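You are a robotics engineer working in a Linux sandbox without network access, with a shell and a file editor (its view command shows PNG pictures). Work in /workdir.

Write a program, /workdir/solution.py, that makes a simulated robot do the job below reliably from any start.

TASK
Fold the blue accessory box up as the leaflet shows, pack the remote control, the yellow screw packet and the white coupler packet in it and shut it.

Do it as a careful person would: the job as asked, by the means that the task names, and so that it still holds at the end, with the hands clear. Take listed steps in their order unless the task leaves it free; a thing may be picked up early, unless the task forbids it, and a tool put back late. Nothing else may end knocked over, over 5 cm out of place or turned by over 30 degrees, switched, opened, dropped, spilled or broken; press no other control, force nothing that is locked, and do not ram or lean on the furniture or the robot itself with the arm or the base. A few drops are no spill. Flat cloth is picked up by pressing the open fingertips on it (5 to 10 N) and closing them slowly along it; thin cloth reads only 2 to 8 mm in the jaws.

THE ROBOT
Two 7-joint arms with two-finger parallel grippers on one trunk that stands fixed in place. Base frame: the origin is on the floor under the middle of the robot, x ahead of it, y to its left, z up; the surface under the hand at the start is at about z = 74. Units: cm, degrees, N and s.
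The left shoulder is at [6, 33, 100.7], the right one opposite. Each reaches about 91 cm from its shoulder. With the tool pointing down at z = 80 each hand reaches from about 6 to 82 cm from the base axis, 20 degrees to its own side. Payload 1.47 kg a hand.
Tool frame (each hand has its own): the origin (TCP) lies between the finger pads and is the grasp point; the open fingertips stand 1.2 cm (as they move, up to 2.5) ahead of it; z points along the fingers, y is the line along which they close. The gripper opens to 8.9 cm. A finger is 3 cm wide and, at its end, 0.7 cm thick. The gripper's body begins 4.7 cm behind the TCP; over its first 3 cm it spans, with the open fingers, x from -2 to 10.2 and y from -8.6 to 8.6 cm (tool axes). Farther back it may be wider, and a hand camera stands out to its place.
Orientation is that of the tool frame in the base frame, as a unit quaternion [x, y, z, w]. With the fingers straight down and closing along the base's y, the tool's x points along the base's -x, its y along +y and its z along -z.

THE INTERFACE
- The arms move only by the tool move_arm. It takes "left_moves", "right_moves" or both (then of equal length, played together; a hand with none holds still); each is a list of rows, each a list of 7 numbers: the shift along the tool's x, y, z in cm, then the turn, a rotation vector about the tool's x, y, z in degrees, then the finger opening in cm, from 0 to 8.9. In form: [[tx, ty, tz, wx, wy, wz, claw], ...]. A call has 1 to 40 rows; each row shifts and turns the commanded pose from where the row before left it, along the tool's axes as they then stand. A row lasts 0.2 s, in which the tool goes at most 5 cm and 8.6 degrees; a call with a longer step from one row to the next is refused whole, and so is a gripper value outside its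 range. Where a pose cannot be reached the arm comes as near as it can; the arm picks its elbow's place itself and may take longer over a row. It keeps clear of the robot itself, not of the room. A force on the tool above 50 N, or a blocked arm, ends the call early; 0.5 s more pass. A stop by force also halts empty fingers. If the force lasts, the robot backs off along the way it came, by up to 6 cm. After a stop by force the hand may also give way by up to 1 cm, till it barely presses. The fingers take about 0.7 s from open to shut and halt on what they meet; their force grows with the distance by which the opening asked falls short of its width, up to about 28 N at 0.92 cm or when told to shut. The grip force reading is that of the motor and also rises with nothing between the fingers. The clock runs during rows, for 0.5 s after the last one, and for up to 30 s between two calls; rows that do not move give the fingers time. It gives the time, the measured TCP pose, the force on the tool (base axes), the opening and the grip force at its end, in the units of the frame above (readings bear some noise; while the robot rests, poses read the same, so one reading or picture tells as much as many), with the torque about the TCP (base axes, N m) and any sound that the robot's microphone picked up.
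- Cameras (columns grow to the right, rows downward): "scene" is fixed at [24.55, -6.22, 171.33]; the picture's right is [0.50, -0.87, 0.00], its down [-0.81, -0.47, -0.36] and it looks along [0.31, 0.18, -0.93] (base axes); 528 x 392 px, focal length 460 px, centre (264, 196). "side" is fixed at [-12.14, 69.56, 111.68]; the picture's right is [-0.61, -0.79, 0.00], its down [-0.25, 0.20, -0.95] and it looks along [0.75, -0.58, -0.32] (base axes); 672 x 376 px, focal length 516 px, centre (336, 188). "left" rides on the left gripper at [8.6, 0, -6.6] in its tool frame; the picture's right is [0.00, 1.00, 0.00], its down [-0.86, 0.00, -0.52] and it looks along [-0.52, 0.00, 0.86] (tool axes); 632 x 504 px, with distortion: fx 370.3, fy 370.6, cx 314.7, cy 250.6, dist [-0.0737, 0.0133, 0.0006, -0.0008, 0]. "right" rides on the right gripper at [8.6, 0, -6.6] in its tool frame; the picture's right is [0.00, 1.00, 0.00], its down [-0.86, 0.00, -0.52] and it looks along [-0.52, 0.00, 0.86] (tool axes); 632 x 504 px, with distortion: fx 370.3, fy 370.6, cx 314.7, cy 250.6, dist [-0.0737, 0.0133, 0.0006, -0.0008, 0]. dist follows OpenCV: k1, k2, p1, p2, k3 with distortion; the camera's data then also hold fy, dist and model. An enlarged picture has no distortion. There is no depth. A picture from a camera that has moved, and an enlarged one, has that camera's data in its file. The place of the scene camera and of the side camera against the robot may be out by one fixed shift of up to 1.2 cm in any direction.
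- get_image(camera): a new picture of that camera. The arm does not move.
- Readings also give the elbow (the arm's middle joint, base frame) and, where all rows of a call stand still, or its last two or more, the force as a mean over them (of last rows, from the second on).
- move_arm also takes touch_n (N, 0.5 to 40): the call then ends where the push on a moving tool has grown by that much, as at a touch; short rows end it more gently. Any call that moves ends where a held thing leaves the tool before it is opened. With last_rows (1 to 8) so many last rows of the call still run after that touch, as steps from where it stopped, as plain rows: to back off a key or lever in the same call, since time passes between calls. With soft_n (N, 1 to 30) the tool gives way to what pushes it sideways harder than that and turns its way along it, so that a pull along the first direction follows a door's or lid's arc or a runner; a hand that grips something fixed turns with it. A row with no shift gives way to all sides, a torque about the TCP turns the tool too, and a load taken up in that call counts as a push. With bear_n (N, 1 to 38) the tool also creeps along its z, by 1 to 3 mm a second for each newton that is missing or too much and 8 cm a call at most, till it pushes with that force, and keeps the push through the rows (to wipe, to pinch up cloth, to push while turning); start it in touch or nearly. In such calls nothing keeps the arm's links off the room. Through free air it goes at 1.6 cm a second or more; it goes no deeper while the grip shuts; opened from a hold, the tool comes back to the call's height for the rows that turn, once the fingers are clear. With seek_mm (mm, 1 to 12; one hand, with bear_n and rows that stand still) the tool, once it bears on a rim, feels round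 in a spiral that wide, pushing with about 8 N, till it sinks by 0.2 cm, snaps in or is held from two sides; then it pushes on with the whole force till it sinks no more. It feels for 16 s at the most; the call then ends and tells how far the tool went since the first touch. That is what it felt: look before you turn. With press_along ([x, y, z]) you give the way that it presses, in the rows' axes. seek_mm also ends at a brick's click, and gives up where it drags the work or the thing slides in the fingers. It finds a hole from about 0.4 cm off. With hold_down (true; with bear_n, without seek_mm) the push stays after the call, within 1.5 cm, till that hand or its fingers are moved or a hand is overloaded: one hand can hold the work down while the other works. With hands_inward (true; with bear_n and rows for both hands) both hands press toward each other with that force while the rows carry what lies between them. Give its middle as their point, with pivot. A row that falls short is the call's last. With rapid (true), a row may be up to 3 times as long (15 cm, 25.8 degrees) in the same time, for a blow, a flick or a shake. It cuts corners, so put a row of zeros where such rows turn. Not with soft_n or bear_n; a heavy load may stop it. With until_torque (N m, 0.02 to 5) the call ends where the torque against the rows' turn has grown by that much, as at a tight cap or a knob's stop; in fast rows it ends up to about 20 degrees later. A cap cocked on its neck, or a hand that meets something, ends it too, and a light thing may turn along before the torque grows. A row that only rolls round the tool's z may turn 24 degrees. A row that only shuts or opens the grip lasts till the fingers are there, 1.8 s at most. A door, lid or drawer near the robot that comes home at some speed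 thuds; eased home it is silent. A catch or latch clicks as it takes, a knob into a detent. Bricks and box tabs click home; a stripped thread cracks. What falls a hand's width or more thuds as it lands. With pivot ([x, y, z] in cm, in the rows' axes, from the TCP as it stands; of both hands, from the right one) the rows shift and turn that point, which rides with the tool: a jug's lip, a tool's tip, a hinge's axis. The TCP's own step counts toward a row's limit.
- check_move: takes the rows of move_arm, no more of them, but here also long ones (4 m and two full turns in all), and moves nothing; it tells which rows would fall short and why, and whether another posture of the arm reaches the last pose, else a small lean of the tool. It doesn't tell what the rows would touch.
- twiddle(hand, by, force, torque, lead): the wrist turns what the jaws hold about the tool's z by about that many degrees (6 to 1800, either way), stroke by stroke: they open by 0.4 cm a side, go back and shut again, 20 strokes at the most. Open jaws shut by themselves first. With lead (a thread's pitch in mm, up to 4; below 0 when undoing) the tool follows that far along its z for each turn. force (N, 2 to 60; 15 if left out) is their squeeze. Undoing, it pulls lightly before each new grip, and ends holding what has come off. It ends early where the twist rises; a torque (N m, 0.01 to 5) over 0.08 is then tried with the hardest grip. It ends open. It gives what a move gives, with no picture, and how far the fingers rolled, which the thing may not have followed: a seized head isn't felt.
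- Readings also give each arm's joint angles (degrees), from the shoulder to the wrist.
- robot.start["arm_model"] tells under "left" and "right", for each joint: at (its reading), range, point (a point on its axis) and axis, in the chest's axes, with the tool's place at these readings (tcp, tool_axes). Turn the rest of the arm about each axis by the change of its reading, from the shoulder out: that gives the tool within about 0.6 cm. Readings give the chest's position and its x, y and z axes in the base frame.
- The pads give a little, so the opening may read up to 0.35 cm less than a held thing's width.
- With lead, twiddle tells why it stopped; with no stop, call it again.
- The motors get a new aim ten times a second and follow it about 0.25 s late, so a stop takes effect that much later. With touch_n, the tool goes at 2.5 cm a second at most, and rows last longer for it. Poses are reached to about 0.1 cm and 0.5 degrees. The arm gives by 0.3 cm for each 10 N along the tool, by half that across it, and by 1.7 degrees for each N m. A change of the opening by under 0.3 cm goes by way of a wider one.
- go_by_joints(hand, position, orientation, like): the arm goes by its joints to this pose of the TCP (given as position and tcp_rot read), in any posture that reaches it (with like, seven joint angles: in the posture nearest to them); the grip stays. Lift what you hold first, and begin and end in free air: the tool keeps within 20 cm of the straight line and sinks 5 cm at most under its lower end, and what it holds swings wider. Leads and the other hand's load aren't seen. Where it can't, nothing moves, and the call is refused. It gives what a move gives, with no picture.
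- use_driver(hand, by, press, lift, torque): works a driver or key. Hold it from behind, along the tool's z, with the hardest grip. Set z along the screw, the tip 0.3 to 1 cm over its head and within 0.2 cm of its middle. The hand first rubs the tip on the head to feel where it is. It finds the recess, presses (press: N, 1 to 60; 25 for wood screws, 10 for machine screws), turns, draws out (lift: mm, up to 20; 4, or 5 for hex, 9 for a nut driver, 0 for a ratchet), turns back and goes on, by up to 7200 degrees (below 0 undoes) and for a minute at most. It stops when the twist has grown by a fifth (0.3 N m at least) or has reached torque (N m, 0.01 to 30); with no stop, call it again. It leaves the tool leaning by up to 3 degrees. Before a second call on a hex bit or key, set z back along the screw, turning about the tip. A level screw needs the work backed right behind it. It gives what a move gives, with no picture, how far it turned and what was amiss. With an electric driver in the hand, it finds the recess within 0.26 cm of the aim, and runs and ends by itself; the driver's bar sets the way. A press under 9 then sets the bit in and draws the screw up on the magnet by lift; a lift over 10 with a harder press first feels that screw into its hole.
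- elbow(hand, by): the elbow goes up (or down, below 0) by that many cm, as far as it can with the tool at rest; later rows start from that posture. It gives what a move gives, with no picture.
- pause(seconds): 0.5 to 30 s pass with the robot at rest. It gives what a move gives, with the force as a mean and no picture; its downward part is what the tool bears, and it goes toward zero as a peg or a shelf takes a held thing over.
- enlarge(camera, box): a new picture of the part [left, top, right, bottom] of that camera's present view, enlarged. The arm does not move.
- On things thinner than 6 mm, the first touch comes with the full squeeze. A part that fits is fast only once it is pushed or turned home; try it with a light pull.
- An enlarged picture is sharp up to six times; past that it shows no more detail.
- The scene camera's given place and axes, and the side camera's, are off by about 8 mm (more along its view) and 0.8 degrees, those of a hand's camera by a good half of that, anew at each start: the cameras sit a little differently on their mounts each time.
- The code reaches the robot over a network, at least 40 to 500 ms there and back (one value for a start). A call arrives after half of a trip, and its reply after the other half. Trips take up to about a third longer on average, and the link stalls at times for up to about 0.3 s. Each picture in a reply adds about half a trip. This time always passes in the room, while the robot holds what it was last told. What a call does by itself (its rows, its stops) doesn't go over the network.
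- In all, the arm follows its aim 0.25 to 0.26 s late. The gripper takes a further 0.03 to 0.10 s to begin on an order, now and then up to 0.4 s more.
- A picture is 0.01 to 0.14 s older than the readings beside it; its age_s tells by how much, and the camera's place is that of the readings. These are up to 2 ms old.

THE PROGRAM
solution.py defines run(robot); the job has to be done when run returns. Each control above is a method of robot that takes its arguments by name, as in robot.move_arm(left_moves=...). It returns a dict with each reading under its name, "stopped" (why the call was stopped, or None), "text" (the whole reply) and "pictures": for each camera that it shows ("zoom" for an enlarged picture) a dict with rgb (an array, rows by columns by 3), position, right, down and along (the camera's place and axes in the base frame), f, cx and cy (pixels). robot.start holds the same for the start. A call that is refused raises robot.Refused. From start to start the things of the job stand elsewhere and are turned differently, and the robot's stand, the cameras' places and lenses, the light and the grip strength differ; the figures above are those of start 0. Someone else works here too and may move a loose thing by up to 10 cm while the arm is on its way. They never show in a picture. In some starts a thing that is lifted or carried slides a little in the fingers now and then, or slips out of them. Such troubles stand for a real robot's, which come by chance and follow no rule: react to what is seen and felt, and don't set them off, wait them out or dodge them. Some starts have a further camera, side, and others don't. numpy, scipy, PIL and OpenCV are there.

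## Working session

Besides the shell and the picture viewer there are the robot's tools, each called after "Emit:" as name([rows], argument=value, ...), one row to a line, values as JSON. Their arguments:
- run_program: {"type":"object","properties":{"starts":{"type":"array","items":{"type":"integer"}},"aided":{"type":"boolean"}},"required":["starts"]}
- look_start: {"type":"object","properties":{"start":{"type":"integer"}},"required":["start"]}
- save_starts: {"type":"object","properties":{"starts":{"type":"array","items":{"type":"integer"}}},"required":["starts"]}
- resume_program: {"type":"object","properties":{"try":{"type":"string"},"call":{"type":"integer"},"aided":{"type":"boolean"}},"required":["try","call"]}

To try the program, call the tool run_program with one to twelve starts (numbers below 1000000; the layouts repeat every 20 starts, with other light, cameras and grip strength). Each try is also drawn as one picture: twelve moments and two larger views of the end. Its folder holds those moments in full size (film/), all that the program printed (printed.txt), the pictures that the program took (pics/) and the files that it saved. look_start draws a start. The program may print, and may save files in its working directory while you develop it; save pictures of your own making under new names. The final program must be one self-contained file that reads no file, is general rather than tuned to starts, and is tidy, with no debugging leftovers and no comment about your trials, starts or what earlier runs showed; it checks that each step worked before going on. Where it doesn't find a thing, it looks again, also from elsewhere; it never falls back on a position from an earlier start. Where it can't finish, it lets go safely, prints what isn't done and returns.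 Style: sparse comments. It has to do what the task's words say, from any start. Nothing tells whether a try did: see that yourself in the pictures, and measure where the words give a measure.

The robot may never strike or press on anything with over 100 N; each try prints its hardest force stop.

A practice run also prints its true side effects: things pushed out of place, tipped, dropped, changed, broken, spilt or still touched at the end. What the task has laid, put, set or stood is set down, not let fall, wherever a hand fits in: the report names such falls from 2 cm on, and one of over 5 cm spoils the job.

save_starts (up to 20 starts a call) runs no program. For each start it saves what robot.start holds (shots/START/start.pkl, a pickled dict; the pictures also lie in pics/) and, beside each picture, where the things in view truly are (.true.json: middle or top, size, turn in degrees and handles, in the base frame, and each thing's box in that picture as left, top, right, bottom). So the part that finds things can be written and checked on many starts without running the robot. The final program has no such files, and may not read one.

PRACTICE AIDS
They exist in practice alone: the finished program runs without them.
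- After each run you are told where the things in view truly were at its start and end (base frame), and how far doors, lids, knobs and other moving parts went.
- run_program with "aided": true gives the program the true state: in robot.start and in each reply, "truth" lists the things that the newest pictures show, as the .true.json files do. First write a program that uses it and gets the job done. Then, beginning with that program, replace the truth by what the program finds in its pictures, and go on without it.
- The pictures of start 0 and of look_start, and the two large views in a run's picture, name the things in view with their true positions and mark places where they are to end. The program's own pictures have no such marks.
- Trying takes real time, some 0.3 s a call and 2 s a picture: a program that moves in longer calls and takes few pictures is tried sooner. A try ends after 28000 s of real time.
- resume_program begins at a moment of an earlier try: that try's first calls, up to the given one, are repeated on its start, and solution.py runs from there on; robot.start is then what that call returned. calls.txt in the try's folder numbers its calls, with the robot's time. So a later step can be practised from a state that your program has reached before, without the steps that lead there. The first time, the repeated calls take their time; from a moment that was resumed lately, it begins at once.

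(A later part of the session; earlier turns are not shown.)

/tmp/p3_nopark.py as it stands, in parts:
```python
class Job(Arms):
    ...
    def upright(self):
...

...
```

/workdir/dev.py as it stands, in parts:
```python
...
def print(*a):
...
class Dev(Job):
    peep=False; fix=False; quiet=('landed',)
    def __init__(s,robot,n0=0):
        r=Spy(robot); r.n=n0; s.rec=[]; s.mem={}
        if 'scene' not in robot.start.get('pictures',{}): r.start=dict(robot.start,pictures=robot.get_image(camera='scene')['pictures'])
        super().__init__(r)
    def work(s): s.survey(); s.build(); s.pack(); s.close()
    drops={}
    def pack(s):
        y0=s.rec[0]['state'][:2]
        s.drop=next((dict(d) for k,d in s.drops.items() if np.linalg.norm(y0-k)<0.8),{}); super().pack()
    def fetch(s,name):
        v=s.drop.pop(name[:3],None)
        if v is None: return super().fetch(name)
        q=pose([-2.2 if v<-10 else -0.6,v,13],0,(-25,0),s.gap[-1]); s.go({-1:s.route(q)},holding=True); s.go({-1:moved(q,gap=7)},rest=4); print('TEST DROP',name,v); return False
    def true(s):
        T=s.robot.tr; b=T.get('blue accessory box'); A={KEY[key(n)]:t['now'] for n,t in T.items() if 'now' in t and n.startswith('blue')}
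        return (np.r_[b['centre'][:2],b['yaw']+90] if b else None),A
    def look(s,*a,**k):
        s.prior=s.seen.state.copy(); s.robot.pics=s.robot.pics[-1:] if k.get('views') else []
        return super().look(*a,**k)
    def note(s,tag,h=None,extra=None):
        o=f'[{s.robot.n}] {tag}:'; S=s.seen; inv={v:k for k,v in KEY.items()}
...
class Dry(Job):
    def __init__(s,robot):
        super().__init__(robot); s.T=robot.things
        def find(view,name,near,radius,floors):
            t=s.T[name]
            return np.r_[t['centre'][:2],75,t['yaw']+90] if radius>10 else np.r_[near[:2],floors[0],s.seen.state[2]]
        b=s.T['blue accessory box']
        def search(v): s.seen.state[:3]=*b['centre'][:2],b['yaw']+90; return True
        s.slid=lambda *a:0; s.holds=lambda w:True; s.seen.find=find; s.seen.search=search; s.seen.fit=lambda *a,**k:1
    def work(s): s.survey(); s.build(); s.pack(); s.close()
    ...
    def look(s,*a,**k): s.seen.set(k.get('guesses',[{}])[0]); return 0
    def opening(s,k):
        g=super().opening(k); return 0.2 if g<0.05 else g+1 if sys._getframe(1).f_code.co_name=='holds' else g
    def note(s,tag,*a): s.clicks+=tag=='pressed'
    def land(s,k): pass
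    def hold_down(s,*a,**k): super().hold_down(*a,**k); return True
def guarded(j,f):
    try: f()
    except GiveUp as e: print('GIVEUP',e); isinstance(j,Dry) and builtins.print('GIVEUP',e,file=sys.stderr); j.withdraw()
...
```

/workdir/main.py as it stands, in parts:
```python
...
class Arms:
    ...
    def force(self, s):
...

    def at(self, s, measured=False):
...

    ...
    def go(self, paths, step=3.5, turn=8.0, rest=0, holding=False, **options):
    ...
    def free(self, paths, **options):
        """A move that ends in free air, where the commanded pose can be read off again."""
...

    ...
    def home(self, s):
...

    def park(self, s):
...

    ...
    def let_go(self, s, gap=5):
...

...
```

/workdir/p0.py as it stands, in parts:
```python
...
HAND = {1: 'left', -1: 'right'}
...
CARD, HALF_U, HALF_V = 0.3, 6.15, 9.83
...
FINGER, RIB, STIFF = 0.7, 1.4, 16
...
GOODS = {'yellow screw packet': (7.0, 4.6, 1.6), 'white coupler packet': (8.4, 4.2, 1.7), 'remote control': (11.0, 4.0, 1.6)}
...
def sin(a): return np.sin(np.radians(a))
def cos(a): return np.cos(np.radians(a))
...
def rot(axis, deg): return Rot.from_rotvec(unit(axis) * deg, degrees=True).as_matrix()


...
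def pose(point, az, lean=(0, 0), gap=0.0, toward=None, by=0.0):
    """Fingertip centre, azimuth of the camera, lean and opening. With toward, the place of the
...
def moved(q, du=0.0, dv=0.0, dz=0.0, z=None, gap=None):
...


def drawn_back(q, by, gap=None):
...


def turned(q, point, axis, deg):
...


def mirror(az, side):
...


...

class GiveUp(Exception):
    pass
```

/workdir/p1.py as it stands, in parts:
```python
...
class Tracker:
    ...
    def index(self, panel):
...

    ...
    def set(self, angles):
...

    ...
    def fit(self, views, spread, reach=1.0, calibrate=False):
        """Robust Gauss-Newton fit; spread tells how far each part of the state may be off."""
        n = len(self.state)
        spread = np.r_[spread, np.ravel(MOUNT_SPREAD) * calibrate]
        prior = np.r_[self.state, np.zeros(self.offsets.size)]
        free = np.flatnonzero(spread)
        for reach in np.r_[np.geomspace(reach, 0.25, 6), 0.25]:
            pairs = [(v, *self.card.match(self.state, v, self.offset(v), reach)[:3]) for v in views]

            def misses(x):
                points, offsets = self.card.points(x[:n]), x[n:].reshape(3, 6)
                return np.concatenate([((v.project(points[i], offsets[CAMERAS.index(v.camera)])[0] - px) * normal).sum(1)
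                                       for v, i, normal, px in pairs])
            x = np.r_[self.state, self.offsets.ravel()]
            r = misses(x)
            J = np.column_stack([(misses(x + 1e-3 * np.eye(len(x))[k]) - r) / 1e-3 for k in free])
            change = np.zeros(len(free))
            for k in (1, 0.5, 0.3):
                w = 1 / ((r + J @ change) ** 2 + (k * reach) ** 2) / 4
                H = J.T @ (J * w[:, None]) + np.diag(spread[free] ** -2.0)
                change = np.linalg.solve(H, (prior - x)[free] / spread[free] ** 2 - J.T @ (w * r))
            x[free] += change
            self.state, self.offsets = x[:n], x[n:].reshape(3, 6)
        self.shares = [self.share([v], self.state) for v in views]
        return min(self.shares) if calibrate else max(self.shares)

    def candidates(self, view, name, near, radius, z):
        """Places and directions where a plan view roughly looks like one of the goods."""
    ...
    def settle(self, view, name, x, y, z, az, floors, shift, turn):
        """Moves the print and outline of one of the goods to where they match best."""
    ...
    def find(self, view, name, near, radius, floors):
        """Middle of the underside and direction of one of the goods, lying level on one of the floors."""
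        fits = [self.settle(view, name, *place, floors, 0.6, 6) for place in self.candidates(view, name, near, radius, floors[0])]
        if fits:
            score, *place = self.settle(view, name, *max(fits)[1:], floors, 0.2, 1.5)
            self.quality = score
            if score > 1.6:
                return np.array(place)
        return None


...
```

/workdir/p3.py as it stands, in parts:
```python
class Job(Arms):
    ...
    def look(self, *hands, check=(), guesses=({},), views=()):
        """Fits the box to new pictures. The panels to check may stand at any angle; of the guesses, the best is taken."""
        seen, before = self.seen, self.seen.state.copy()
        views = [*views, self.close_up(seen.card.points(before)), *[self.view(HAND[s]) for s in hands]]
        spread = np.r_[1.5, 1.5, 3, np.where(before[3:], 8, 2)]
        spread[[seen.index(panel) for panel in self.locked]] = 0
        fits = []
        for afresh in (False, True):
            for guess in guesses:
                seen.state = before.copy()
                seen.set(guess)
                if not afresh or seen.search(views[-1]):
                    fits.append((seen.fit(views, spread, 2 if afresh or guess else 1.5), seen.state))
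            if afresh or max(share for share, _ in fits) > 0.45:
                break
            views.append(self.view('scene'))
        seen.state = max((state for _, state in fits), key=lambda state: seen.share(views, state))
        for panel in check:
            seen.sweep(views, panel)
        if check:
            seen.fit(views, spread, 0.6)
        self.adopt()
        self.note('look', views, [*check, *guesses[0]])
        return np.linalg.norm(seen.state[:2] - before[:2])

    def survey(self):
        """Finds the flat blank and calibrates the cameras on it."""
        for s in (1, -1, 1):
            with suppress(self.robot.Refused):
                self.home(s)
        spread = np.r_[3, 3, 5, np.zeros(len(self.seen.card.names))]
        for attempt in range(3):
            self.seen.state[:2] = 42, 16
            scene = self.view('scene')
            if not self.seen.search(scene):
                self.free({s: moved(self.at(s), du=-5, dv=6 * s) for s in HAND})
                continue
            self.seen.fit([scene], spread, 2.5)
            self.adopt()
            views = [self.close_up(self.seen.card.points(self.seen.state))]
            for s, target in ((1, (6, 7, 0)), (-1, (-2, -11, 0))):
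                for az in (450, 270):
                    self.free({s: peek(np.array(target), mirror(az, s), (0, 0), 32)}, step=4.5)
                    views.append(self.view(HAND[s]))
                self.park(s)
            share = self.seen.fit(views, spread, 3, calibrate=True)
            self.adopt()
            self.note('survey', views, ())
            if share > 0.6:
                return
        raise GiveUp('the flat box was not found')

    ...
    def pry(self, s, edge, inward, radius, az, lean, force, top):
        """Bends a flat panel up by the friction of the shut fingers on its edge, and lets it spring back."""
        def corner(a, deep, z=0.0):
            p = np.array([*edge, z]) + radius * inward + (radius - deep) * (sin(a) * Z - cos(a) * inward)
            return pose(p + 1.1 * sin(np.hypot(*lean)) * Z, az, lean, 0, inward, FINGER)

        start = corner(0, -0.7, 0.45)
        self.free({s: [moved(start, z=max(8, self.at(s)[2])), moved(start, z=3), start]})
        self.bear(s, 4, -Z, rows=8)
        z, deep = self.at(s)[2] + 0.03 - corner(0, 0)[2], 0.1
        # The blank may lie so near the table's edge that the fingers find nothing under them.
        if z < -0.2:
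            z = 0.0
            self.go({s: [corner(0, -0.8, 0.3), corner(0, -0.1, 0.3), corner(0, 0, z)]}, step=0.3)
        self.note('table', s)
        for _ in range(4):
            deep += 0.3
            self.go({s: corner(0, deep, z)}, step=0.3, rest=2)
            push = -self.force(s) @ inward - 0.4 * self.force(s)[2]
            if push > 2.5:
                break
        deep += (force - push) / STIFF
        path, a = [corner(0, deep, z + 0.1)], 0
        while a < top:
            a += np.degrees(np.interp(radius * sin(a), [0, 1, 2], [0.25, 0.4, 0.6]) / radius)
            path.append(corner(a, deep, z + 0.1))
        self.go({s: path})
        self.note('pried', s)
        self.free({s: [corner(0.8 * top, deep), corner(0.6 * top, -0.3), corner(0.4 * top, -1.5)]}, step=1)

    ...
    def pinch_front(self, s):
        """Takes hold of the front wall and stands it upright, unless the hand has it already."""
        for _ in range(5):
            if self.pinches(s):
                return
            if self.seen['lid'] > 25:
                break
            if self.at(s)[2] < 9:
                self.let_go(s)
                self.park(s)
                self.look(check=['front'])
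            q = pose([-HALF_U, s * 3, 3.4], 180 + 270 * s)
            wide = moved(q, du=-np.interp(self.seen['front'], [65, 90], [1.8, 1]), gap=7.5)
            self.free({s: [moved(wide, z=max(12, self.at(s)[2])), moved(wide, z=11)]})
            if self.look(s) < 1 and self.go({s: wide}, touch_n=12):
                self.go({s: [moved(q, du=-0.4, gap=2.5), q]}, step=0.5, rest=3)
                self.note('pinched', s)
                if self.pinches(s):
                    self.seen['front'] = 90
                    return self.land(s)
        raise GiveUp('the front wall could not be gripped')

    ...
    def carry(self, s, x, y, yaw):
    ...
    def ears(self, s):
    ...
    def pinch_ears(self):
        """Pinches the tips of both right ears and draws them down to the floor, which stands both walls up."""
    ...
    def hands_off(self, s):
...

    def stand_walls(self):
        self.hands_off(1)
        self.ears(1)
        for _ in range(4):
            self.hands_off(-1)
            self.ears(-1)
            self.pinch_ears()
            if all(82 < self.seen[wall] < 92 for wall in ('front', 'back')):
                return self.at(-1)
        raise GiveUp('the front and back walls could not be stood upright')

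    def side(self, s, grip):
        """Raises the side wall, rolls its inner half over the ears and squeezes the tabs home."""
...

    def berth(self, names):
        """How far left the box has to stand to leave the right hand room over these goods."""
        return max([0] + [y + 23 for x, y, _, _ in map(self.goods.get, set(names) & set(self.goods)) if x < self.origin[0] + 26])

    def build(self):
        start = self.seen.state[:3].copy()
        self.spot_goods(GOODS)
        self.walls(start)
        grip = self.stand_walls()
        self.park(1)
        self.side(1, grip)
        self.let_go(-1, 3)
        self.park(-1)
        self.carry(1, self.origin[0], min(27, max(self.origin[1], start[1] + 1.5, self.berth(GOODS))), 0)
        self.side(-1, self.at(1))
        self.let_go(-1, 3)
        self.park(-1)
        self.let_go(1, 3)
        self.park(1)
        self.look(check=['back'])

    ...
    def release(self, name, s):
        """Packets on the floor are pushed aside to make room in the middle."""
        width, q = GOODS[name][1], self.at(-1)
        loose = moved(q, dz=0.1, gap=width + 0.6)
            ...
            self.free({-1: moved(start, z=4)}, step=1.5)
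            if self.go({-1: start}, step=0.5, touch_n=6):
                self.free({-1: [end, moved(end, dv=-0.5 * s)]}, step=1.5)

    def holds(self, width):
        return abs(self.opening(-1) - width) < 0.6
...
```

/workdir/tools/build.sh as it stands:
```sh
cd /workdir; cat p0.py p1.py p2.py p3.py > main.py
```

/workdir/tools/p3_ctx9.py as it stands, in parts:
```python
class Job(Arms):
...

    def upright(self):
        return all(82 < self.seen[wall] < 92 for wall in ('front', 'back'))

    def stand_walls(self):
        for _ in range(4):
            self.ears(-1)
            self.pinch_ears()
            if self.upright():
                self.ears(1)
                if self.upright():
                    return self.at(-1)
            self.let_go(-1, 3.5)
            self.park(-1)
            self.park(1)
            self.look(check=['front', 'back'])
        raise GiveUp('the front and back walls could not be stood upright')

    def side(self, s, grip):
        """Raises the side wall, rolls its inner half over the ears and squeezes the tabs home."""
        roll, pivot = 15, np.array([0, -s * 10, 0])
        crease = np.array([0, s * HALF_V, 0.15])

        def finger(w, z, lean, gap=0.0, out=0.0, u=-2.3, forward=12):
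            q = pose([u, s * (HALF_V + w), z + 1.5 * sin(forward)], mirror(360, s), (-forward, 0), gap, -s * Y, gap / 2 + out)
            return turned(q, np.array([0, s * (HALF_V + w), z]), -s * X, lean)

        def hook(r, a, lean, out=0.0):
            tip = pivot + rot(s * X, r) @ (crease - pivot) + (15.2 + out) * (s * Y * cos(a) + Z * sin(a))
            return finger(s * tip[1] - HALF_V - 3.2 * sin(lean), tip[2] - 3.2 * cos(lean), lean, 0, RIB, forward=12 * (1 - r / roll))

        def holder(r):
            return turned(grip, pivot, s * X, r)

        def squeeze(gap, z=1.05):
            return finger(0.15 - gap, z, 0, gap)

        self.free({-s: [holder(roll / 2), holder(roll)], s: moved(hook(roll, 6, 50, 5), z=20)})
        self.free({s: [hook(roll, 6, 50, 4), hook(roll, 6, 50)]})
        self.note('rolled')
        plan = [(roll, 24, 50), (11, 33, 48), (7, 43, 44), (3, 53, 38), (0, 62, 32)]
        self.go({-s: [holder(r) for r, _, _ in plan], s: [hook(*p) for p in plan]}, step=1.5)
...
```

```bash
cd /workdir && cp p3.py tools/p3_ctx10.py && cp p1.py tools/p1_ctx10.py && python - <<'E'
import re
s=open('p3.py').read()
def rep(a,b):
    global s
    assert s.count(a)==1,(s.count(a),a); s=s.replace(a,b)
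rep("fits.append((seen.fit(views, spread, 2 if afresh or guess else 1.5), seen.state))","fits.append((max(seen.fit(views, spread, 2 if afresh or guess else 1.5)), seen.state))")
rep("""            share = self.seen.fit(views, spread, 3, calibrate=True)""","""            shares = self.seen.fit(views, spread, 3, calibrate=True)""")
rep("            if share > 0.6:\n","            if np.median(shares) > 0.6 and min(shares) > 0.25:\n")
rep("corner(0, 0)[2], 0.1\n","corner(0, 0)[2], 0.4\n")
rep("""        for _ in range(4):
            deep += 0.3
            self.go({s: corner(0, deep, z)}, step=0.3, rest=2)
            push = -self.force(s) @ inward - 0.4 * self.force(s)[2]
            if push > 2.5:
                break
""","""        for _ in range(5):
            self.go({s: corner(0, deep, z)}, step=0.3, rest=2)
            push = -self.force(s) @ inward - 0.4 * self.force(s)[2]
            stuck_on_table = (corner(0, 0) - self.at(s, True))[:3] @ inward > 0.4
            if stuck_on_table:
                z += 0.08
            elif push > 2.5:
                break
            else:
                deep += 0.3
""")
a=s.index("    def stand_walls(self):"); b=s.index("    def berth(self")
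s=s[:a]+'''    def upright(self):
        return 81.5 < self.seen['front'] < 93 and 81.5 < self.seen['back'] < 93

    def raise_side(self, s):
        """The other hand rolls the box, so that this one gets under the side wall and lifts it."""
        roll, pivot, grip = 15, np.array([0, -s * 10, 0]), self.at(-s)
        crease, outer = np.array([0, s * HALF_V, 0.15]), HAND[s] + ' outer'

        def hook(r, a, lean, out=0.0):
            tip = pivot + rot(s * X, r) @ (crease - pivot) + (15.2 + out) * (s * Y * cos(a) + Z * sin(a))
            return at_side(s, s * tip[1] - HALF_V - 3.2 * sin(lean), tip[2] - 3.2 * cos(lean), lean, 0, RIB, 12 * (1 - r / roll))

        def holder(r):
            return turned(grip, pivot, s * X, r)

        self.free({-s: [holder(roll / 2), holder(roll)], s: moved(hook(roll, 6, 50, 5), z=20)})
        self.free({s: [hook(roll, 6, 50, 4), hook(roll, 6, 50)]})
        self.note('rolled')
        plan = [(roll, 24, 50), (11, 33, 48), (7, 43, 44), (3, 53, 38), (0, 62, 32)]
        self.go({-s: [holder(r) for r, _, _ in plan], s: [hook(*p) for p in plan]}, step=1.5)
        self.note('side 60')
        self.seen.set({outer: 56, HAND[s] + ' rim': 7, HAND[s] + ' inner': 6})
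        if self.look(s, -s, check=[outer, 'back']) < 1.2 and 45 < self.seen[outer] < 70 and self.upright() and self.fine():
            return True
        self.free({s: drawn_back(self.at(s), 12)}, step=1.5)
        self.park(s)
        self.seen.set({outer: 25 * (self.seen[outer] > 20), HAND[s] + ' rim': 1, HAND[s] + ' inner': 1})
        return False

    def fine(self): return True

    def lock_side(self, s):
        """Rolls the side wall's inner half over the ears and squeezes the tabs home. Ends holding the wall."""
        def squeeze(gap, z=1.05):
            return at_side(s, 0.15 - gap, z, 0, gap)

        over = (2.5, 12, 30, 0, FINGER), (0, 12.6, 30, 2, FINGER), (-2.6, 11.7, 30, 5, FINGER), (-4, 9.8, 26, 7, FINGER / 2), (-4.2, 8, 20, 7)
        self.go({s: [at_side(s, *p) for p in over]}, step=0.6)
        self.go({s: [at_side(s, -4.3, 6.8, 14, 5.6), at_side(s, -4.2, 5.2, 6, 4.6)]}, step=0.3)
        self.note('roll 120', s)
        self.clicks = 0
        self.go({s: [squeeze(3.6, 3.6), squeeze(3.5, 2), squeeze(3.3)]}, step=0.25, rest=2)
        for _ in range(3):
            self.go({s: [squeeze(2), squeeze(0.85)]}, step=0.25, rest=3)
            self.note('squeezed', s)
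            if not self.clicks:
                self.go({s: moved(squeeze(0.85), dz=-0.9)}, step=0.15, rest=3, touch_n=30)
                self.note('pressed', s)
            self.free({s: moved(self.at(s), z=1.8, gap=0)})
            grip = self.at(s)
            if not self.clicks:
                self.go({s: moved(grip, gap=3)}, rest=4)
                self.note('relaxed', s)
            if self.clicks:
                self.go({s: grip}, rest=3)
                for panel, angle in {'outer': 90, 'rim': 85, 'inner': 95, 'front ear': 90, 'back ear': 90}.items():
                    self.locked.append(f'{HAND[s]} {panel}')
                    self.seen[self.locked[-1]] = angle
                return
        raise GiveUp(f'the {HAND[s]} wall did not lock')

    def left_side(self):
        self.hands_off(1)
        self.ears(1)
        for _ in range(5):
            self.hands_off(-1)
            self.ears(-1)
            self.pinch_ears()
            self.park(1)
            if self.upright() and self.raise_side(1):
                return self.lock_side(1)
        raise GiveUp('the front and back walls could not be kept upright')

    def right_side(self, y):
        grip = self.at(1)
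        self.let_go(-1, 3)
        self.park(-1)
        for _ in range(4):
            self.carry(1, self.origin[0], y, 0)
            if self.look(1) < 1.2 and self.opening(1) > 0.5 and self.raise_side(-1):
                return self.lock_side(-1)
            self.hands_off(1)
            self.free({1: [moved(grip, z=14, gap=3.5), moved(grip, z=9, gap=3.5)]})
            self.go({1: moved(grip, gap=3.5)}, touch_n=12)
            self.go({1: moved(self.at(1), gap=0)}, rest=3)
        raise GiveUp('the right wall could not be raised')

'''+s[b:]
rep("""        grip = self.stand_walls()
        self.park(1)
        self.side(1, grip)
        self.let_go(-1, 3)
        self.park(-1)
        self.carry(1, self.origin[0], min(27, max(self.origin[1], start[1] + 1.5, self.berth(GOODS))), 0)
        self.side(-1, self.at(1))
""","""        self.left_side()
        self.right_side(min(27, max(self.origin[1], start[1] + 1.5, self.berth(GOODS))))
""")
rep("""            if self.go({-1: start}, step=0.5, touch_n=6):
                self.free({-1: [end, moved(end, dv=-0.5 * s)]}, step=1.5)
""","""            self.go({-1: start}, step=0.5, touch_n=6)
            if self.at(-1)[2] < 1.8:
                self.free({-1: [end, moved(end, dv=-0.5 * s)]}, step=1.5)
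""")
open('p3.py','w').write(s)
s=open('p1.py').read()
rep("""        return min(self.shares) if calibrate else max(self.shares)""","""        return self.shares""")
rep("""        fits = [self.settle(view, name, *place, floors, 0.6, 6) for place in self.candidates(view, name, near, radius, floors[0])]""",
"""        fits = [self.settle(view, name, *place, floors, 0.6, 6) for z in floors for place in self.candidates(view, name, near, radius, z)]""")
open('p1.py','w').write(s)
s=open('p0.py').read()
rep("""class GiveUp(""",'''def at_side(s, w, z, lean, gap=0.0, out=0.0, forward=12):
    """The pose whose inner fingertip stands by w outside a side wall's crease, at the height z."""
    q = pose([-2.3, s * (HALF_V + w), z + 1.5 * sin(forward)], mirror(360, s), (-forward, 0), gap, -s * Y, gap / 2 + out)
    return turned(q, np.array([0, s * (HALF_V + w), z]), -s * X, lean)


class GiveUp(''')
open('p0.py','w').write(s)
s=open('dev.py').read()
rep("s.seen.fit=lambda *a,**k:1","s.seen.fit=lambda *a,**k:[1]")
rep("return 0.2 if g<0.05 else","return 0.9 if sys._getframe(1).f_code.co_name=='right_side' else 0.2 if g<0.05 else")
rep("    drops={}\n","""    drops={}
    fails={(36.8,17.4):(1,0),(53.2,9.9):(0,1),(47.3,22.7):(1,1),(38.7,15.6):(1,0),(48.3,26.6):(0,1)}
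    def fine(s):
        if not hasattr(s,'todo'): s.todo=next((list(d) for k,d in s.fails.items() if np.linalg.norm(s.rec[0]['state'][:2]-k)<0.8),[0,0])
        k=int(bool(s.locked))
        if s.todo[k]: s.todo[k]=0; print('TEST RETRY',k); return False
        return True
""")
rep("    def land(s,k): pass\n","""    def land(s,k): pass
    def fine(s):
        s.nf=getattr(s,'nf',0)+1; return s.nf%2==0 or not os.environ.get('RETRY')
""")
open('dev.py','w').write(s)
E
sh tools/build.sh; cat tools/dry.sh; RETRY=1 sh tools/dry.sh all 2>&1 | cut -c1-220 | tail -50
```

```text
export OMP_NUM_THREADS=1 OPENBLAS_NUM_THREADS=1; J6=${J6:--99} python3 /workdir/tools/fake.py "$@" 2>&1 | grep -v '^[1-9][0-9]* t[0-9]* $' | cut -c1-${W:-220}
0 t826 
2 t826 raise_side:901 ljump25
8 t834 front_wall:669 0.9 wrist/wrist
12 t829 front_wall:669 1.0 wrist/wrist
14 t826 raise_side:901 ljump25
15 t841 front_wall:669 1.1 wrist/wrist
```

```bash
cd /workdir && sed -i 's/fails={(36.8,17.4):(1,0),/fails={/' dev.py && sh tools/dry.sh all | cut -c1-150
```

```text
0 t690 
2 t690 raise_side:901 ljump25
8 t698 front_wall:669 0.9 wrist/wrist
12 t693 front_wall:669 1.0 wrist/wrist
14 t690 raise_side:901 ljump25
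15 t705 front_wall:669 1.1 wrist/wrist
```

Emit:
run_program(starts=[38,29,26,24,34,20,28,21,30,33,35,36], aided=true)

```text
start 38: the program ran to its end; ended at 779 s after 352 calls; force stops 0; side effects: none; picture: runs/052_start38/film.png
truly, at the start (base frame, cm): blue accessory box middle [36.8, 17.4, 74.1], turned -76.0 degrees; remote control middle [59.8, 2.0, 75.8], turned -93.0 degrees; blue accessory box inside top [37.2, 17.5, 74.3], turned -76.0 degrees; yellow screw packet middle [59.4, -5.4, 75.8], turned -93.0 degrees; white coupler packet middle [59.1, -12.9, 75.8], turned -93.0 degrees; blue accessory box right inner wall middle [41.9, -3.4, 74.1], turned to 0.0 degrees (shut 90.0, open 0.0); blue accessory box right wall top middle [41.0, 0.4, 74.1], turned to 0.0 degrees (shut 90.0, open 0.0); blue accessory box left back ear middle [43.3, 31.6, 74.1], turned to 0.0 degrees (shut 90.0, open 0.0); blue accessory box back wall middle [46.4, 19.7, 74.1], turned to -0.0 degrees (shut 90.0, open 0.0); goods board middle [58.4, -5.4, 74.5], turned -93.0 degrees; red t-shirt middle [42.0, -32.0, 77.3]; blue accessory box left lid wing middle [53.1, 33.1, 74.1], turned to 0.0 degrees (shut 90.0, open 0.0); blue accessory box right outer wall middle [40.0, 4.2, 74.1], turned to 0.0 degrees (shut 90.0, open 0.0); blue accessory box lid middle [55.7, 22.0, 74.1], turned to -0.0 degrees (shut 90.0, open 0.0); blue accessory box left outer wall middle [33.7, 30.5, 74.1], turned to 0.0 degrees (shut 90.0, open 0.0); grey washing basket middle [43.0, -32.6, 76.0], turned -90.0 degrees
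truly, at the end (base frame, cm): blue accessory box middle [42.3, 14.6, 74.1], turned -92.0 degrees; remote control middle [42.7, 14.6, 75.1], turned -92.0 degrees; blue accessory box inside top [42.7, 14.6, 74.3], turned -92.0 degrees; yellow screw packet middle [42.7, 20.6, 75.1], turned -93.0 degrees; white coupler packet middle [42.0, 9.1, 75.1], turned -93.0 degrees; red t-shirt middle [42.0, -32.0, 77.3]; grey washing basket middle [43.0, -32.6, 76.0], turned -90.0 degrees; blue accessory box left wall top middle [42.6, 24.2, 81.5], turned to 90.2 degrees (shut 90.0, open 0.0); blue accessory box left front ear middle [39.2, 24.3, 77.7], turned to 89.6 degrees (shut 90.0, open 0.0); blue accessory box left lid wing middle [42.5, 23.4, 78.8], turned to 89.2 degrees (shut 90.0, open 0.0); blue accessory box left outer wall middle [42.6, 24.5, 77.8], turned to 89.6 degrees (shut 90.0, open 0.0); blue accessory box left inner wall middle [42.6, 23.8, 77.9], turned to 89.3 degrees (shut 90.0, open 0.0); blue accessory box left back ear middle [45.9, 24.0, 77.6], turned to 89.6 degrees (shut 90.0, open 0.0); blue accessory box lid middle [42.3, 14.6, 81.6], turned to 88.0 degrees (shut 90.0, open 0.0); blue accessory box tuck flap middle [36.4, 14.8, 78.3], turned to 91.7 degrees (shut 90.0, open 0.0); blue accessory box front wall middle [36.1, 14.8, 77.8], turned to 89.3 degrees (shut 90.0, open 0.0)
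truly, parts that move: blue accessory box right inner wall turns from 90 (shut) to 0 (open) degrees: 0 at the start, -0.1 to 109 on the way, 96.4 at the end; blue accessory box right wall top turns from 90 (shut) to 0 (open) degrees: 0 at the start, -0.1 to 97 on the way, 83 at the end; blue accessory box left back ear turns from 90 (shut) to 0 (open) degrees: 0 at the start, -0.8 to 155.2 on the way, 89.6 at the end; blue accessory box back wall turns from 90 (shut) to 0 (open) degrees: -0 at the start, -0.1 to 136.5 on the way, 91 at the end; blue accessory box left lid wing turns from 90 (shut) to 0 (open) degrees: 0 at the start, 0 to 161.2 on the way, 89.2 at the end; blue accessory box right outer wall turns from 90 (shut) to 0 (open) degrees: 0 at the start, -2.2 to 90.3 on the way, 89.7 at the end; blue accessory box lid turns from 90 (shut) to 0 (open) degrees: -0 at the start, -4.4 to 88 on the way, 88 at the end; blue accessory box left outer wall turns from 90 (shut) to 0 (open) degrees: 0 at the start, -0.9 to 90.3 on the way, 89.6 at the end
[352] look: [42.3 14.7 -1.8] sh[0.8] e[0.05 0.09 0.19] llw=67.1/89! lwt=85.0/90 liw=95.0/89 rlw=89.0/nan
t 778.5 real 1738

start 29: the program ran to its end; ended at 934 s after 370 calls; force stops 0; side effects: none; picture: runs/052_start29/film.png
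truly, at the start (base frame, cm): blue accessory box middle [53.2, 9.9, 74.1], turned -93.0 degrees; remote control middle [65.0, -19.2, 75.8], turned -8.0 degrees; blue accessory box inside top [53.6, 9.9, 74.3], turned -93.0 degrees; yellow screw packet middle [72.3, -20.3, 75.8], turned -8.0 degrees; white coupler packet middle [79.7, -21.3, 75.8], turned -8.0 degrees; blue accessory box left front ear middle [44.2, 22.7, 74.1], turned to -0.0 degrees (shut 90.0, open 0.0); blue accessory box front wall middle [43.5, 10.4, 74.1], turned to 0.0 degrees (shut 90.0, open 0.0); blue accessory box right inner wall middle [52.1, -11.5, 74.1], turned to 0.0 degrees (shut 90.0, open 0.0); blue accessory box left outer wall middle [54.0, 23.4, 74.1], turned to 0.0 degrees (shut 90.0, open 0.0); blue accessory box right wall top middle [52.3, -7.5, 74.1], turned to 0.0 degrees (shut 90.0, open 0.0); blue accessory box left wall top middle [54.2, 27.4, 74.1], turned to 0.0 degrees (shut 90.0, open 0.0); blue accessory box right front ear middle [42.9, -1.8, 74.1], turned to -0.0 degrees (shut 90.0, open 0.0); blue accessory box right outer wall middle [52.5, -3.6, 74.1], turned to 0.0 degrees (shut 90.0, open 0.0); blue accessory box left inner wall middle [54.4, 31.3, 74.1], turned to 0.0 degrees (shut 90.0, open 0.0); blue accessory box left back ear middle [63.5, 21.6, 74.1], turned to 0.0 degrees (shut 90.0, open 0.0); blue accessory box back wall middle [63.0, 9.4, 74.1], turned to -0.0 degrees (shut 90.0, open 0.0)
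truly, at the end (base frame, cm): blue accessory box middle [43.9, 13.9, 74.1], turned -89.0 degrees; remote control middle [44.3, 13.8, 75.1], turned -89.0 degrees; blue accessory box inside top [44.3, 13.9, 74.3], turned -89.0 degrees; yellow screw packet middle [44.1, 19.3, 75.1], turned -89.0 degrees; white coupler packet middle [44.1, 8.2, 75.1], turned -86.0 degrees; blue accessory box left wall top middle [43.8, 23.4, 81.5], turned to 85.9 degrees (shut 90.0, open 0.0); red t-shirt middle [52.0, -47.0, 77.3]; blue accessory box left front ear middle [40.3, 23.4, 77.7], turned to 89.6 degrees (shut 90.0, open 0.0); blue accessory box left outer wall middle [43.7, 23.8, 77.8], turned to 89.6 degrees (shut 90.0, open 0.0); blue accessory box left lid wing middle [43.8, 22.7, 78.7], turned to 89.2 degrees (shut 90.0, open 0.0); blue accessory box left inner wall middle [43.8, 23.1, 77.9], turned to 93.6 degrees (shut 90.0, open 0.0); blue accessory box left back ear middle [47.1, 23.5, 77.6], turned to 89.6 degrees (shut 90.0, open 0.0); grey washing basket middle [53.0, -47.6, 76.0], turned -90.0 degrees; blue accessory box lid middle [44.0, 13.9, 81.5], turned to 88.6 degrees (shut 90.0, open 0.0); blue accessory box tuck flap middle [38.0, 13.8, 78.2], turned to 91.0 degrees (shut 90.0, open 0.0); blue accessory box right wall top middle [44.1, 4.4, 81.5], turned to 81.2 degrees (shut 90.0, open 0.0)
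truly, parts that move: blue accessory box left front ear turns from 90 (shut) to 0 (open) degrees: -0 at the start, -0.9 to 170.5 on the way, 89.6 at the end; blue accessory box front wall turns from 90 (shut) to 0 (open) degrees: 0 at the start, -24.4 to 135 on the way, 89.3 at the end; blue accessory box right inner wall turns from 90 (shut) to 0 (open) degrees: 0 at the start, 0 to 110 on the way, 98.1 at the end; blue accessory box left outer wall turns from 90 (shut) to 0 (open) degrees: 0 at the start, -1 to 90.3 on the way, 89.6 at the end; blue accessory box right wall top turns from 90 (shut) to 0 (open) degrees: 0 at the start, 0 to 98.9 on the way, 81.2 at the end; blue accessory box left wall top turns from 90 (shut) to 0 (open) degrees: 0 at the start, 0 to 98.9 on the way, 85.9 at the end; blue accessory box right front ear turns from 90 (shut) to 0 (open) degrees: -0 at the start, -3.9 to 162.1 on the way, 89.6 at the end; blue accessory box right outer wall turns from 90 (shut) to 0 (open) degrees: 0 at the start, -0.7 to 90 on the way, 89.7 at the end
[370] look: [44.  13.8  1.5] sh[0.9] e[ 0.06 -0.07  0.48] llw=89.0/89 rlw=79.2/nan
t 933.2 real 1950

start 26: the program ran to its end; ended at 959 s after 425 calls; force stops 0; side effects: none; picture: runs/052_start26/film.png
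truly, at the start (base frame, cm): blue accessory box middle [47.3, 22.8, 74.1], turned -74.0 degrees; remote control middle [73.4, 7.6, 75.8], turned -85.0 degrees; blue accessory box inside top [47.7, 22.9, 74.3], turned -74.0 degrees; yellow screw packet middle [74.0, 0.3, 75.8], turned -85.0 degrees; white coupler packet middle [74.6, -7.2, 75.8], turned -85.0 degrees; blue accessory box front wall middle [37.9, 20.0, 74.1], turned to 0.0 degrees (shut 90.0, open 0.0); blue accessory box right inner wall middle [53.3, 2.2, 74.1], turned to 0.0 degrees (shut 90.0, open 0.0); red t-shirt middle [52.0, -27.0, 77.3]; blue accessory box left front ear middle [34.5, 31.8, 74.1], turned to -0.0 degrees (shut 90.0, open 0.0); blue accessory box right wall top middle [52.2, 6.0, 74.1], turned to 0.0 degrees (shut 90.0, open 0.0); blue accessory box left outer wall middle [43.5, 35.7, 74.1], turned to 0.0 degrees (shut 90.0, open 0.0); blue accessory box right front ear middle [41.4, 8.3, 74.1], turned to -0.0 degrees (shut 90.0, open 0.0); grey washing basket middle [53.0, -27.6, 76.0], turned -90.0 degrees; blue accessory box right outer wall middle [51.1, 9.8, 74.1], turned to 0.0 degrees (shut 90.0, open 0.0); blue accessory box left wall top middle [42.4, 39.5, 74.1], turned to 0.0 degrees (shut 90.0, open 0.0); blue accessory box back wall middle [56.7, 25.5, 74.1], turned to -0.0 degrees (shut 90.0, open 0.0)
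truly, at the end (base frame, cm): blue accessory box middle [40.9, 15.0, 74.1], turned -94.0 degrees; remote control middle [41.2, 14.9, 75.1], turned -94.0 degrees; blue accessory box inside top [41.3, 15.0, 74.3], turned -94.0 degrees; yellow screw packet middle [41.9, 20.3, 75.1], turned -97.0 degrees; white coupler packet middle [40.7, 9.5, 75.1], turned -92.0 degrees; red t-shirt middle [52.0, -27.0, 77.3]; blue accessory box left wall top middle [41.5, 24.5, 81.5], turned to 82.2 degrees (shut 90.0, open 0.0); grey washing basket middle [53.0, -27.6, 76.0], turned -90.0 degrees; blue accessory box left front ear middle [38.1, 24.7, 77.7], turned to 89.5 degrees (shut 90.0, open 0.0); blue accessory box left outer wall middle [41.6, 24.8, 77.8], turned to 89.7 degrees (shut 90.0, open 0.0); blue accessory box left lid wing middle [41.5, 23.7, 78.8], turned to 89.2 degrees (shut 90.0, open 0.0); blue accessory box left inner wall middle [41.5, 24.1, 77.9], turned to 97.2 degrees (shut 90.0, open 0.0); blue accessory box left back ear middle [44.8, 24.3, 77.6], turned to 89.6 degrees (shut 90.0, open 0.0); blue accessory box lid middle [40.9, 15.0, 81.5], turned to 88.3 degrees (shut 90.0, open 0.0); blue accessory box tuck flap middle [35.0, 15.4, 78.3], turned to 91.2 degrees (shut 90.0, open 0.0); blue accessory box front wall middle [34.6, 15.4, 77.8], turned to 88.3 degrees (shut 90.0, open 0.0)
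truly, parts that move: blue accessory box front wall turns from 90 (shut) to 0 (open) degrees: 0 at the start, -25.2 to 135.3 on the way, 88.3 at the end; blue accessory box right inner wall turns from 90 (shut) to 0 (open) degrees: 0 at the start, 0 to 107 on the way, 93.1 at the end; blue accessory box left front ear turns from 90 (shut) to 0 (open) degrees: -0 at the start, -1.3 to 163 on the way, 89.5 at the end; blue accessory box right wall top turns from 90 (shut) to 0 (open) degrees: 0 at the start, 0 to 99.1 on the way, 86.3 at the end; blue accessory box left outer wall turns from 90 (shut) to 0 (open) degrees: 0 at the start, -1.1 to 90.3 on the way, 89.7 at the end; blue accessory box right front ear turns from 90 (shut) to 0 (open) degrees: -0 at the start, -6.3 to 167 on the way, 89.6 at the end; blue accessory box right outer wall turns from 90 (shut) to 0 (open) degrees: 0 at the start, -0.7 to 90.3 on the way, 89.6 at the end; blue accessory box left wall top turns from 90 (shut) to 0 (open) degrees: 0 at the start, 0 to 99.4 on the way, 82.2 at the end
[425] look: [40.7 15.1 -4.5] sh[0.9] e[-0.17  0.08 -0.45] llw=89.0/89 rlw=89.0/nan
t 958.3 real 2058

start 24: the program ran to its end; ended at 795 s after 348 calls; force stops 0; side effects: none; picture: runs/052_start24/film.png
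truly, at the start (base frame, cm): blue accessory box middle [35.6, 15.0, 74.1], turned -90.0 degrees; remote control middle [56.0, -8.4, 75.8], turned -90.0 degrees; blue accessory box inside top [36.0, 15.0, 74.3], turned -90.0 degrees; yellow screw packet middle [56.0, -15.8, 75.8], turned -90.0 degrees; white coupler packet middle [56.0, -23.3, 75.8], turned -90.0 degrees; blue accessory box left lid wing middle [55.1, 26.4, 74.1], turned to 0.0 degrees (shut 90.0, open 0.0); goods board middle [55.0, -15.8, 74.5], turned -90.0 degrees; blue accessory box tuck flap middle [64.3, 14.9, 74.1], turned to -0.0 degrees (shut 90.0, open 0.0); blue accessory box lid middle [55.1, 14.9, 74.1], turned to -0.0 degrees (shut 90.0, open 0.0); blue accessory box left back ear middle [45.4, 27.2, 74.1], turned to 0.0 degrees (shut 90.0, open 0.0); blue accessory box back wall middle [45.4, 15.0, 74.1], turned to -0.0 degrees (shut 90.0, open 0.0); blue accessory box right inner wall middle [35.5, -6.4, 74.1], turned to 0.0 degrees (shut 90.0, open 0.0); box leaflet middle [82.3, 10.3, 87.3], turned -90.0 degrees; blue accessory box right wall top middle [35.5, -2.5, 74.1], turned to 0.0 degrees (shut 90.0, open 0.0); red t-shirt middle [37.0, -42.0, 77.3]; blue accessory box left outer wall middle [35.7, 28.5, 74.1], turned to 0.0 degrees (shut 90.0, open 0.0)
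truly, at the end (base frame, cm): blue accessory box middle [39.3, 14.8, 74.1], turned -92.0 degrees; remote control middle [39.7, 14.9, 75.1], turned -91.0 degrees; blue accessory box inside top [39.7, 14.8, 74.3], turned -92.0 degrees; yellow screw packet middle [39.7, 19.8, 75.1], turned -92.0 degrees; white coupler packet middle [39.1, 9.3, 75.1], turned -92.0 degrees; red t-shirt middle [37.0, -42.0, 77.3]; blue accessory box left wall top middle [39.6, 24.3, 81.5], turned to 85.4 degrees (shut 90.0, open 0.0); grey washing basket middle [38.0, -42.6, 76.0], turned -90.0 degrees; blue accessory box left outer wall middle [39.6, 24.6, 77.8], turned to 89.6 degrees (shut 90.0, open 0.0); blue accessory box left lid wing middle [39.6, 23.5, 78.6], turned to 89.2 degrees (shut 90.0, open 0.0); blue accessory box left front ear middle [36.2, 24.4, 77.7], turned to 89.6 degrees (shut 90.0, open 0.0); blue accessory box left inner wall middle [39.6, 23.9, 77.9], turned to 94.0 degrees (shut 90.0, open 0.0); blue accessory box left back ear middle [42.9, 24.2, 77.6], turned to 89.6 degrees (shut 90.0, open 0.0); goods board middle [55.0, -15.8, 74.5], turned -90.0 degrees; teal t-shirt middle [62.4, 55.1, 77.2]; blue accessory box lid middle [39.3, 14.8, 81.4], turned to 89.5 degrees (shut 90.0, open 0.0)
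truly, parts that move: blue accessory box left lid wing turns from 90 (shut) to 0 (open) degrees: 0 at the start, 0 to 164.6 on the way, 89.2 at the end; blue accessory box tuck flap turns from 90 (shut) to 0 (open) degrees: -0 at the start, -0 to 122.6 on the way, 90.2 at the end; blue accessory box lid turns from 90 (shut) to 0 (open) degrees: -0 at the start, -4.1 to 89.5 on the way, 89.5 at the end; blue accessory box left back ear turns from 90 (shut) to 0 (open) degrees: 0 at the start, -0.2 to 151.6 on the way, 89.6 at the end; blue accessory box back wall turns from 90 (shut) to 0 (open) degrees: -0 at the start, -0.1 to 136.3 on the way, 91 at the end; blue accessory box right inner wall turns from 90 (shut) to 0 (open) degrees: 0 at the start, 0 to 107.4 on the way, 98 at the end; blue accessory box right wall top turns from 90 (shut) to 0 (open) degrees: 0 at the start, 0 to 98.3 on the way, 81.4 at the end; blue accessory box left outer wall turns from 90 (shut) to 0 (open) degrees: 0 at the start, -1.1 to 90.3 on the way, 89.6 at the end
GIVEUP the front wall could not be gripped
t 794.7 real 1801

start 34: the program ran to its end; ended at 968 s after 364 calls; force stops 1, the hardest at 50 N; side effects: none; picture: runs/052_start34/film.png
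truly, at the start (base frame, cm): blue accessory box middle [43.1, 7.4, 74.1], turned -75.0 degrees; remote control middle [65.6, -12.7, 75.8], turned -92.0 degrees; blue accessory box inside top [43.5, 7.5, 74.3], turned -75.0 degrees; yellow screw packet middle [65.4, -20.1, 75.8], turned -92.0 degrees; white coupler packet middle [65.2, -27.6, 75.8], turned -92.0 degrees; red t-shirt middle [47.0, -47.0, 77.3]; grey washing basket middle [48.0, -47.6, 76.0], turned -90.0 degrees; blue accessory box right inner wall middle [48.7, -13.2, 74.1], turned to 0.0 degrees (shut 90.0, open 0.0); goods board middle [64.4, -20.0, 74.5], turned -92.0 degrees; blue accessory box front wall middle [33.7, 4.9, 74.1], turned to 0.0 degrees (shut 90.0, open 0.0); blue accessory box left front ear middle [30.6, 16.7, 74.1], turned to -0.0 degrees (shut 90.0, open 0.0); blue accessory box left outer wall middle [39.6, 20.4, 74.1], turned to 0.0 degrees (shut 90.0, open 0.0); blue accessory box right wall top middle [47.7, -9.5, 74.1], turned to 0.0 degrees (shut 90.0, open 0.0); blue accessory box left wall top middle [38.5, 24.3, 74.1], turned to 0.0 degrees (shut 90.0, open 0.0); blue accessory box left back ear middle [49.2, 21.8, 74.1], turned to 0.0 degrees (shut 90.0, open 0.0); blue accessory box back wall middle [52.6, 10.0, 74.1], turned to -0.0 degrees (shut 90.0, open 0.0)
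truly, at the end (base frame, cm): blue accessory box middle [42.0, 13.3, 74.1], turned -88.0 degrees; remote control middle [42.3, 13.4, 75.1], turned -88.0 degrees; blue accessory box inside top [42.4, 13.3, 74.3], turned -88.0 degrees; yellow screw packet middle [41.6, 19.2, 75.1], turned -88.0 degrees; white coupler packet middle [42.2, 7.5, 75.1], turned -87.0 degrees; red t-shirt middle [47.0, -47.0, 77.3]; blue accessory box left wall top middle [41.6, 22.8, 81.5], turned to 89.3 degrees (shut 90.0, open 0.0); blue accessory box left outer wall middle [41.6, 23.2, 77.8], turned to 89.6 degrees (shut 90.0, open 0.0); grey washing basket middle [48.0, -47.6, 76.0], turned -90.0 degrees; blue accessory box left lid wing middle [41.6, 22.0, 78.8], turned to 89.2 degrees (shut 90.0, open 0.0); blue accessory box left front ear middle [38.2, 22.7, 77.7], turned to 89.5 degrees (shut 90.0, open 0.0); blue accessory box left inner wall middle [41.6, 22.4, 77.9], turned to 90.2 degrees (shut 90.0, open 0.0); blue accessory box left back ear middle [44.9, 22.9, 77.6], turned to 89.6 degrees (shut 90.0, open 0.0); goods board middle [64.4, -20.0, 74.5], turned -92.0 degrees; blue accessory box lid middle [42.0, 13.3, 81.5], turned to 88.3 degrees (shut 90.0, open 0.0); blue accessory box right wall top middle [42.3, 3.8, 81.5], turned to 85.5 degrees (shut 90.0, open 0.0)
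truly, parts that move: blue accessory box right inner wall turns from 90 (shut) to 0 (open) degrees: 0 at the start, 0 to 109.7 on the way, 93.9 at the end; blue accessory box front wall turns from 90 (shut) to 0 (open) degrees: 0 at the start, -24.7 to 135.4 on the way, 89.3 at the end; blue accessory box left front ear turns from 90 (shut) to 0 (open) degrees: -0 at the start, -1.4 to 166.4 on the way, 89.5 at the end; blue accessory box left outer wall turns from 90 (shut) to 0 (open) degrees: 0 at the start, -1 to 90.3 on the way, 89.6 at the end; blue accessory box right wall top turns from 90 (shut) to 0 (open) degrees: 0 at the start, -0.1 to 94.3 on the way, 85.5 at the end; blue accessory box left wall top turns from 90 (shut) to 0 (open) degrees: 0 at the start, 0 to 92.9 on the way, 89.3 at the end; blue accessory box left back ear turns from 90 (shut) to 0 (open) degrees: 0 at the start, -0.3 to 151.5 on the way, 89.6 at the end; blue accessory box back wall turns from 90 (shut) to 0 (open) degrees: -0 at the start, -0.1 to 136.3 on the way, 91 at the end
[364] look: [41.9 13.4  2. ] sh[0.7] e[-0.11  0.06 -0.02] l=80.8/88 llw=89.0/89 rlw=75.9/nan
t 967.4 real 1960

start 20: the program ran to its end; ended at 912 s after 408 calls; force stops 1, the hardest at 50 N; side effects: none; picture: runs/052_start20/film.png
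truly, at the start (base frame, cm): blue accessory box middle [38.7, 15.6, 74.1], turned -89.0 degrees; remote control middle [59.8, -2.4, 75.8], turned -82.0 degrees; blue accessory box inside top [39.1, 15.6, 74.3], turned -89.0 degrees; yellow screw packet middle [60.9, -9.7, 75.8], turned -82.0 degrees; white coupler packet middle [62.0, -17.1, 75.8], turned -82.0 degrees; blue accessory box right inner wall middle [39.1, -5.8, 74.1], turned to 0.0 degrees (shut 90.0, open 0.0); blue accessory box right wall top middle [39.0, -1.9, 74.1], turned to 0.0 degrees (shut 90.0, open 0.0); goods board middle [59.9, -9.9, 74.5], turned -82.0 degrees; blue accessory box right outer wall middle [38.9, 2.1, 74.1], turned to 0.0 degrees (shut 90.0, open 0.0); blue accessory box right back ear middle [48.6, 3.5, 74.1], turned to 0.0 degrees (shut 90.0, open 0.0); blue accessory box left outer wall middle [38.4, 29.1, 74.1], turned to 0.0 degrees (shut 90.0, open 0.0); blue accessory box right lid wing middle [58.4, 4.6, 74.1], turned to 0.0 degrees (shut 90.0, open 0.0); blue accessory box right front ear middle [29.3, 3.2, 74.1], turned to -0.0 degrees (shut 90.0, open 0.0); blue accessory box left back ear middle [48.1, 28.1, 74.1], turned to 0.0 degrees (shut 90.0, open 0.0); blue accessory box back wall middle [48.5, 15.8, 74.1], turned to -0.0 degrees (shut 90.0, open 0.0); blue accessory box left wall top middle [38.3, 33.1, 74.1], turned to 0.0 degrees (shut 90.0, open 0.0)
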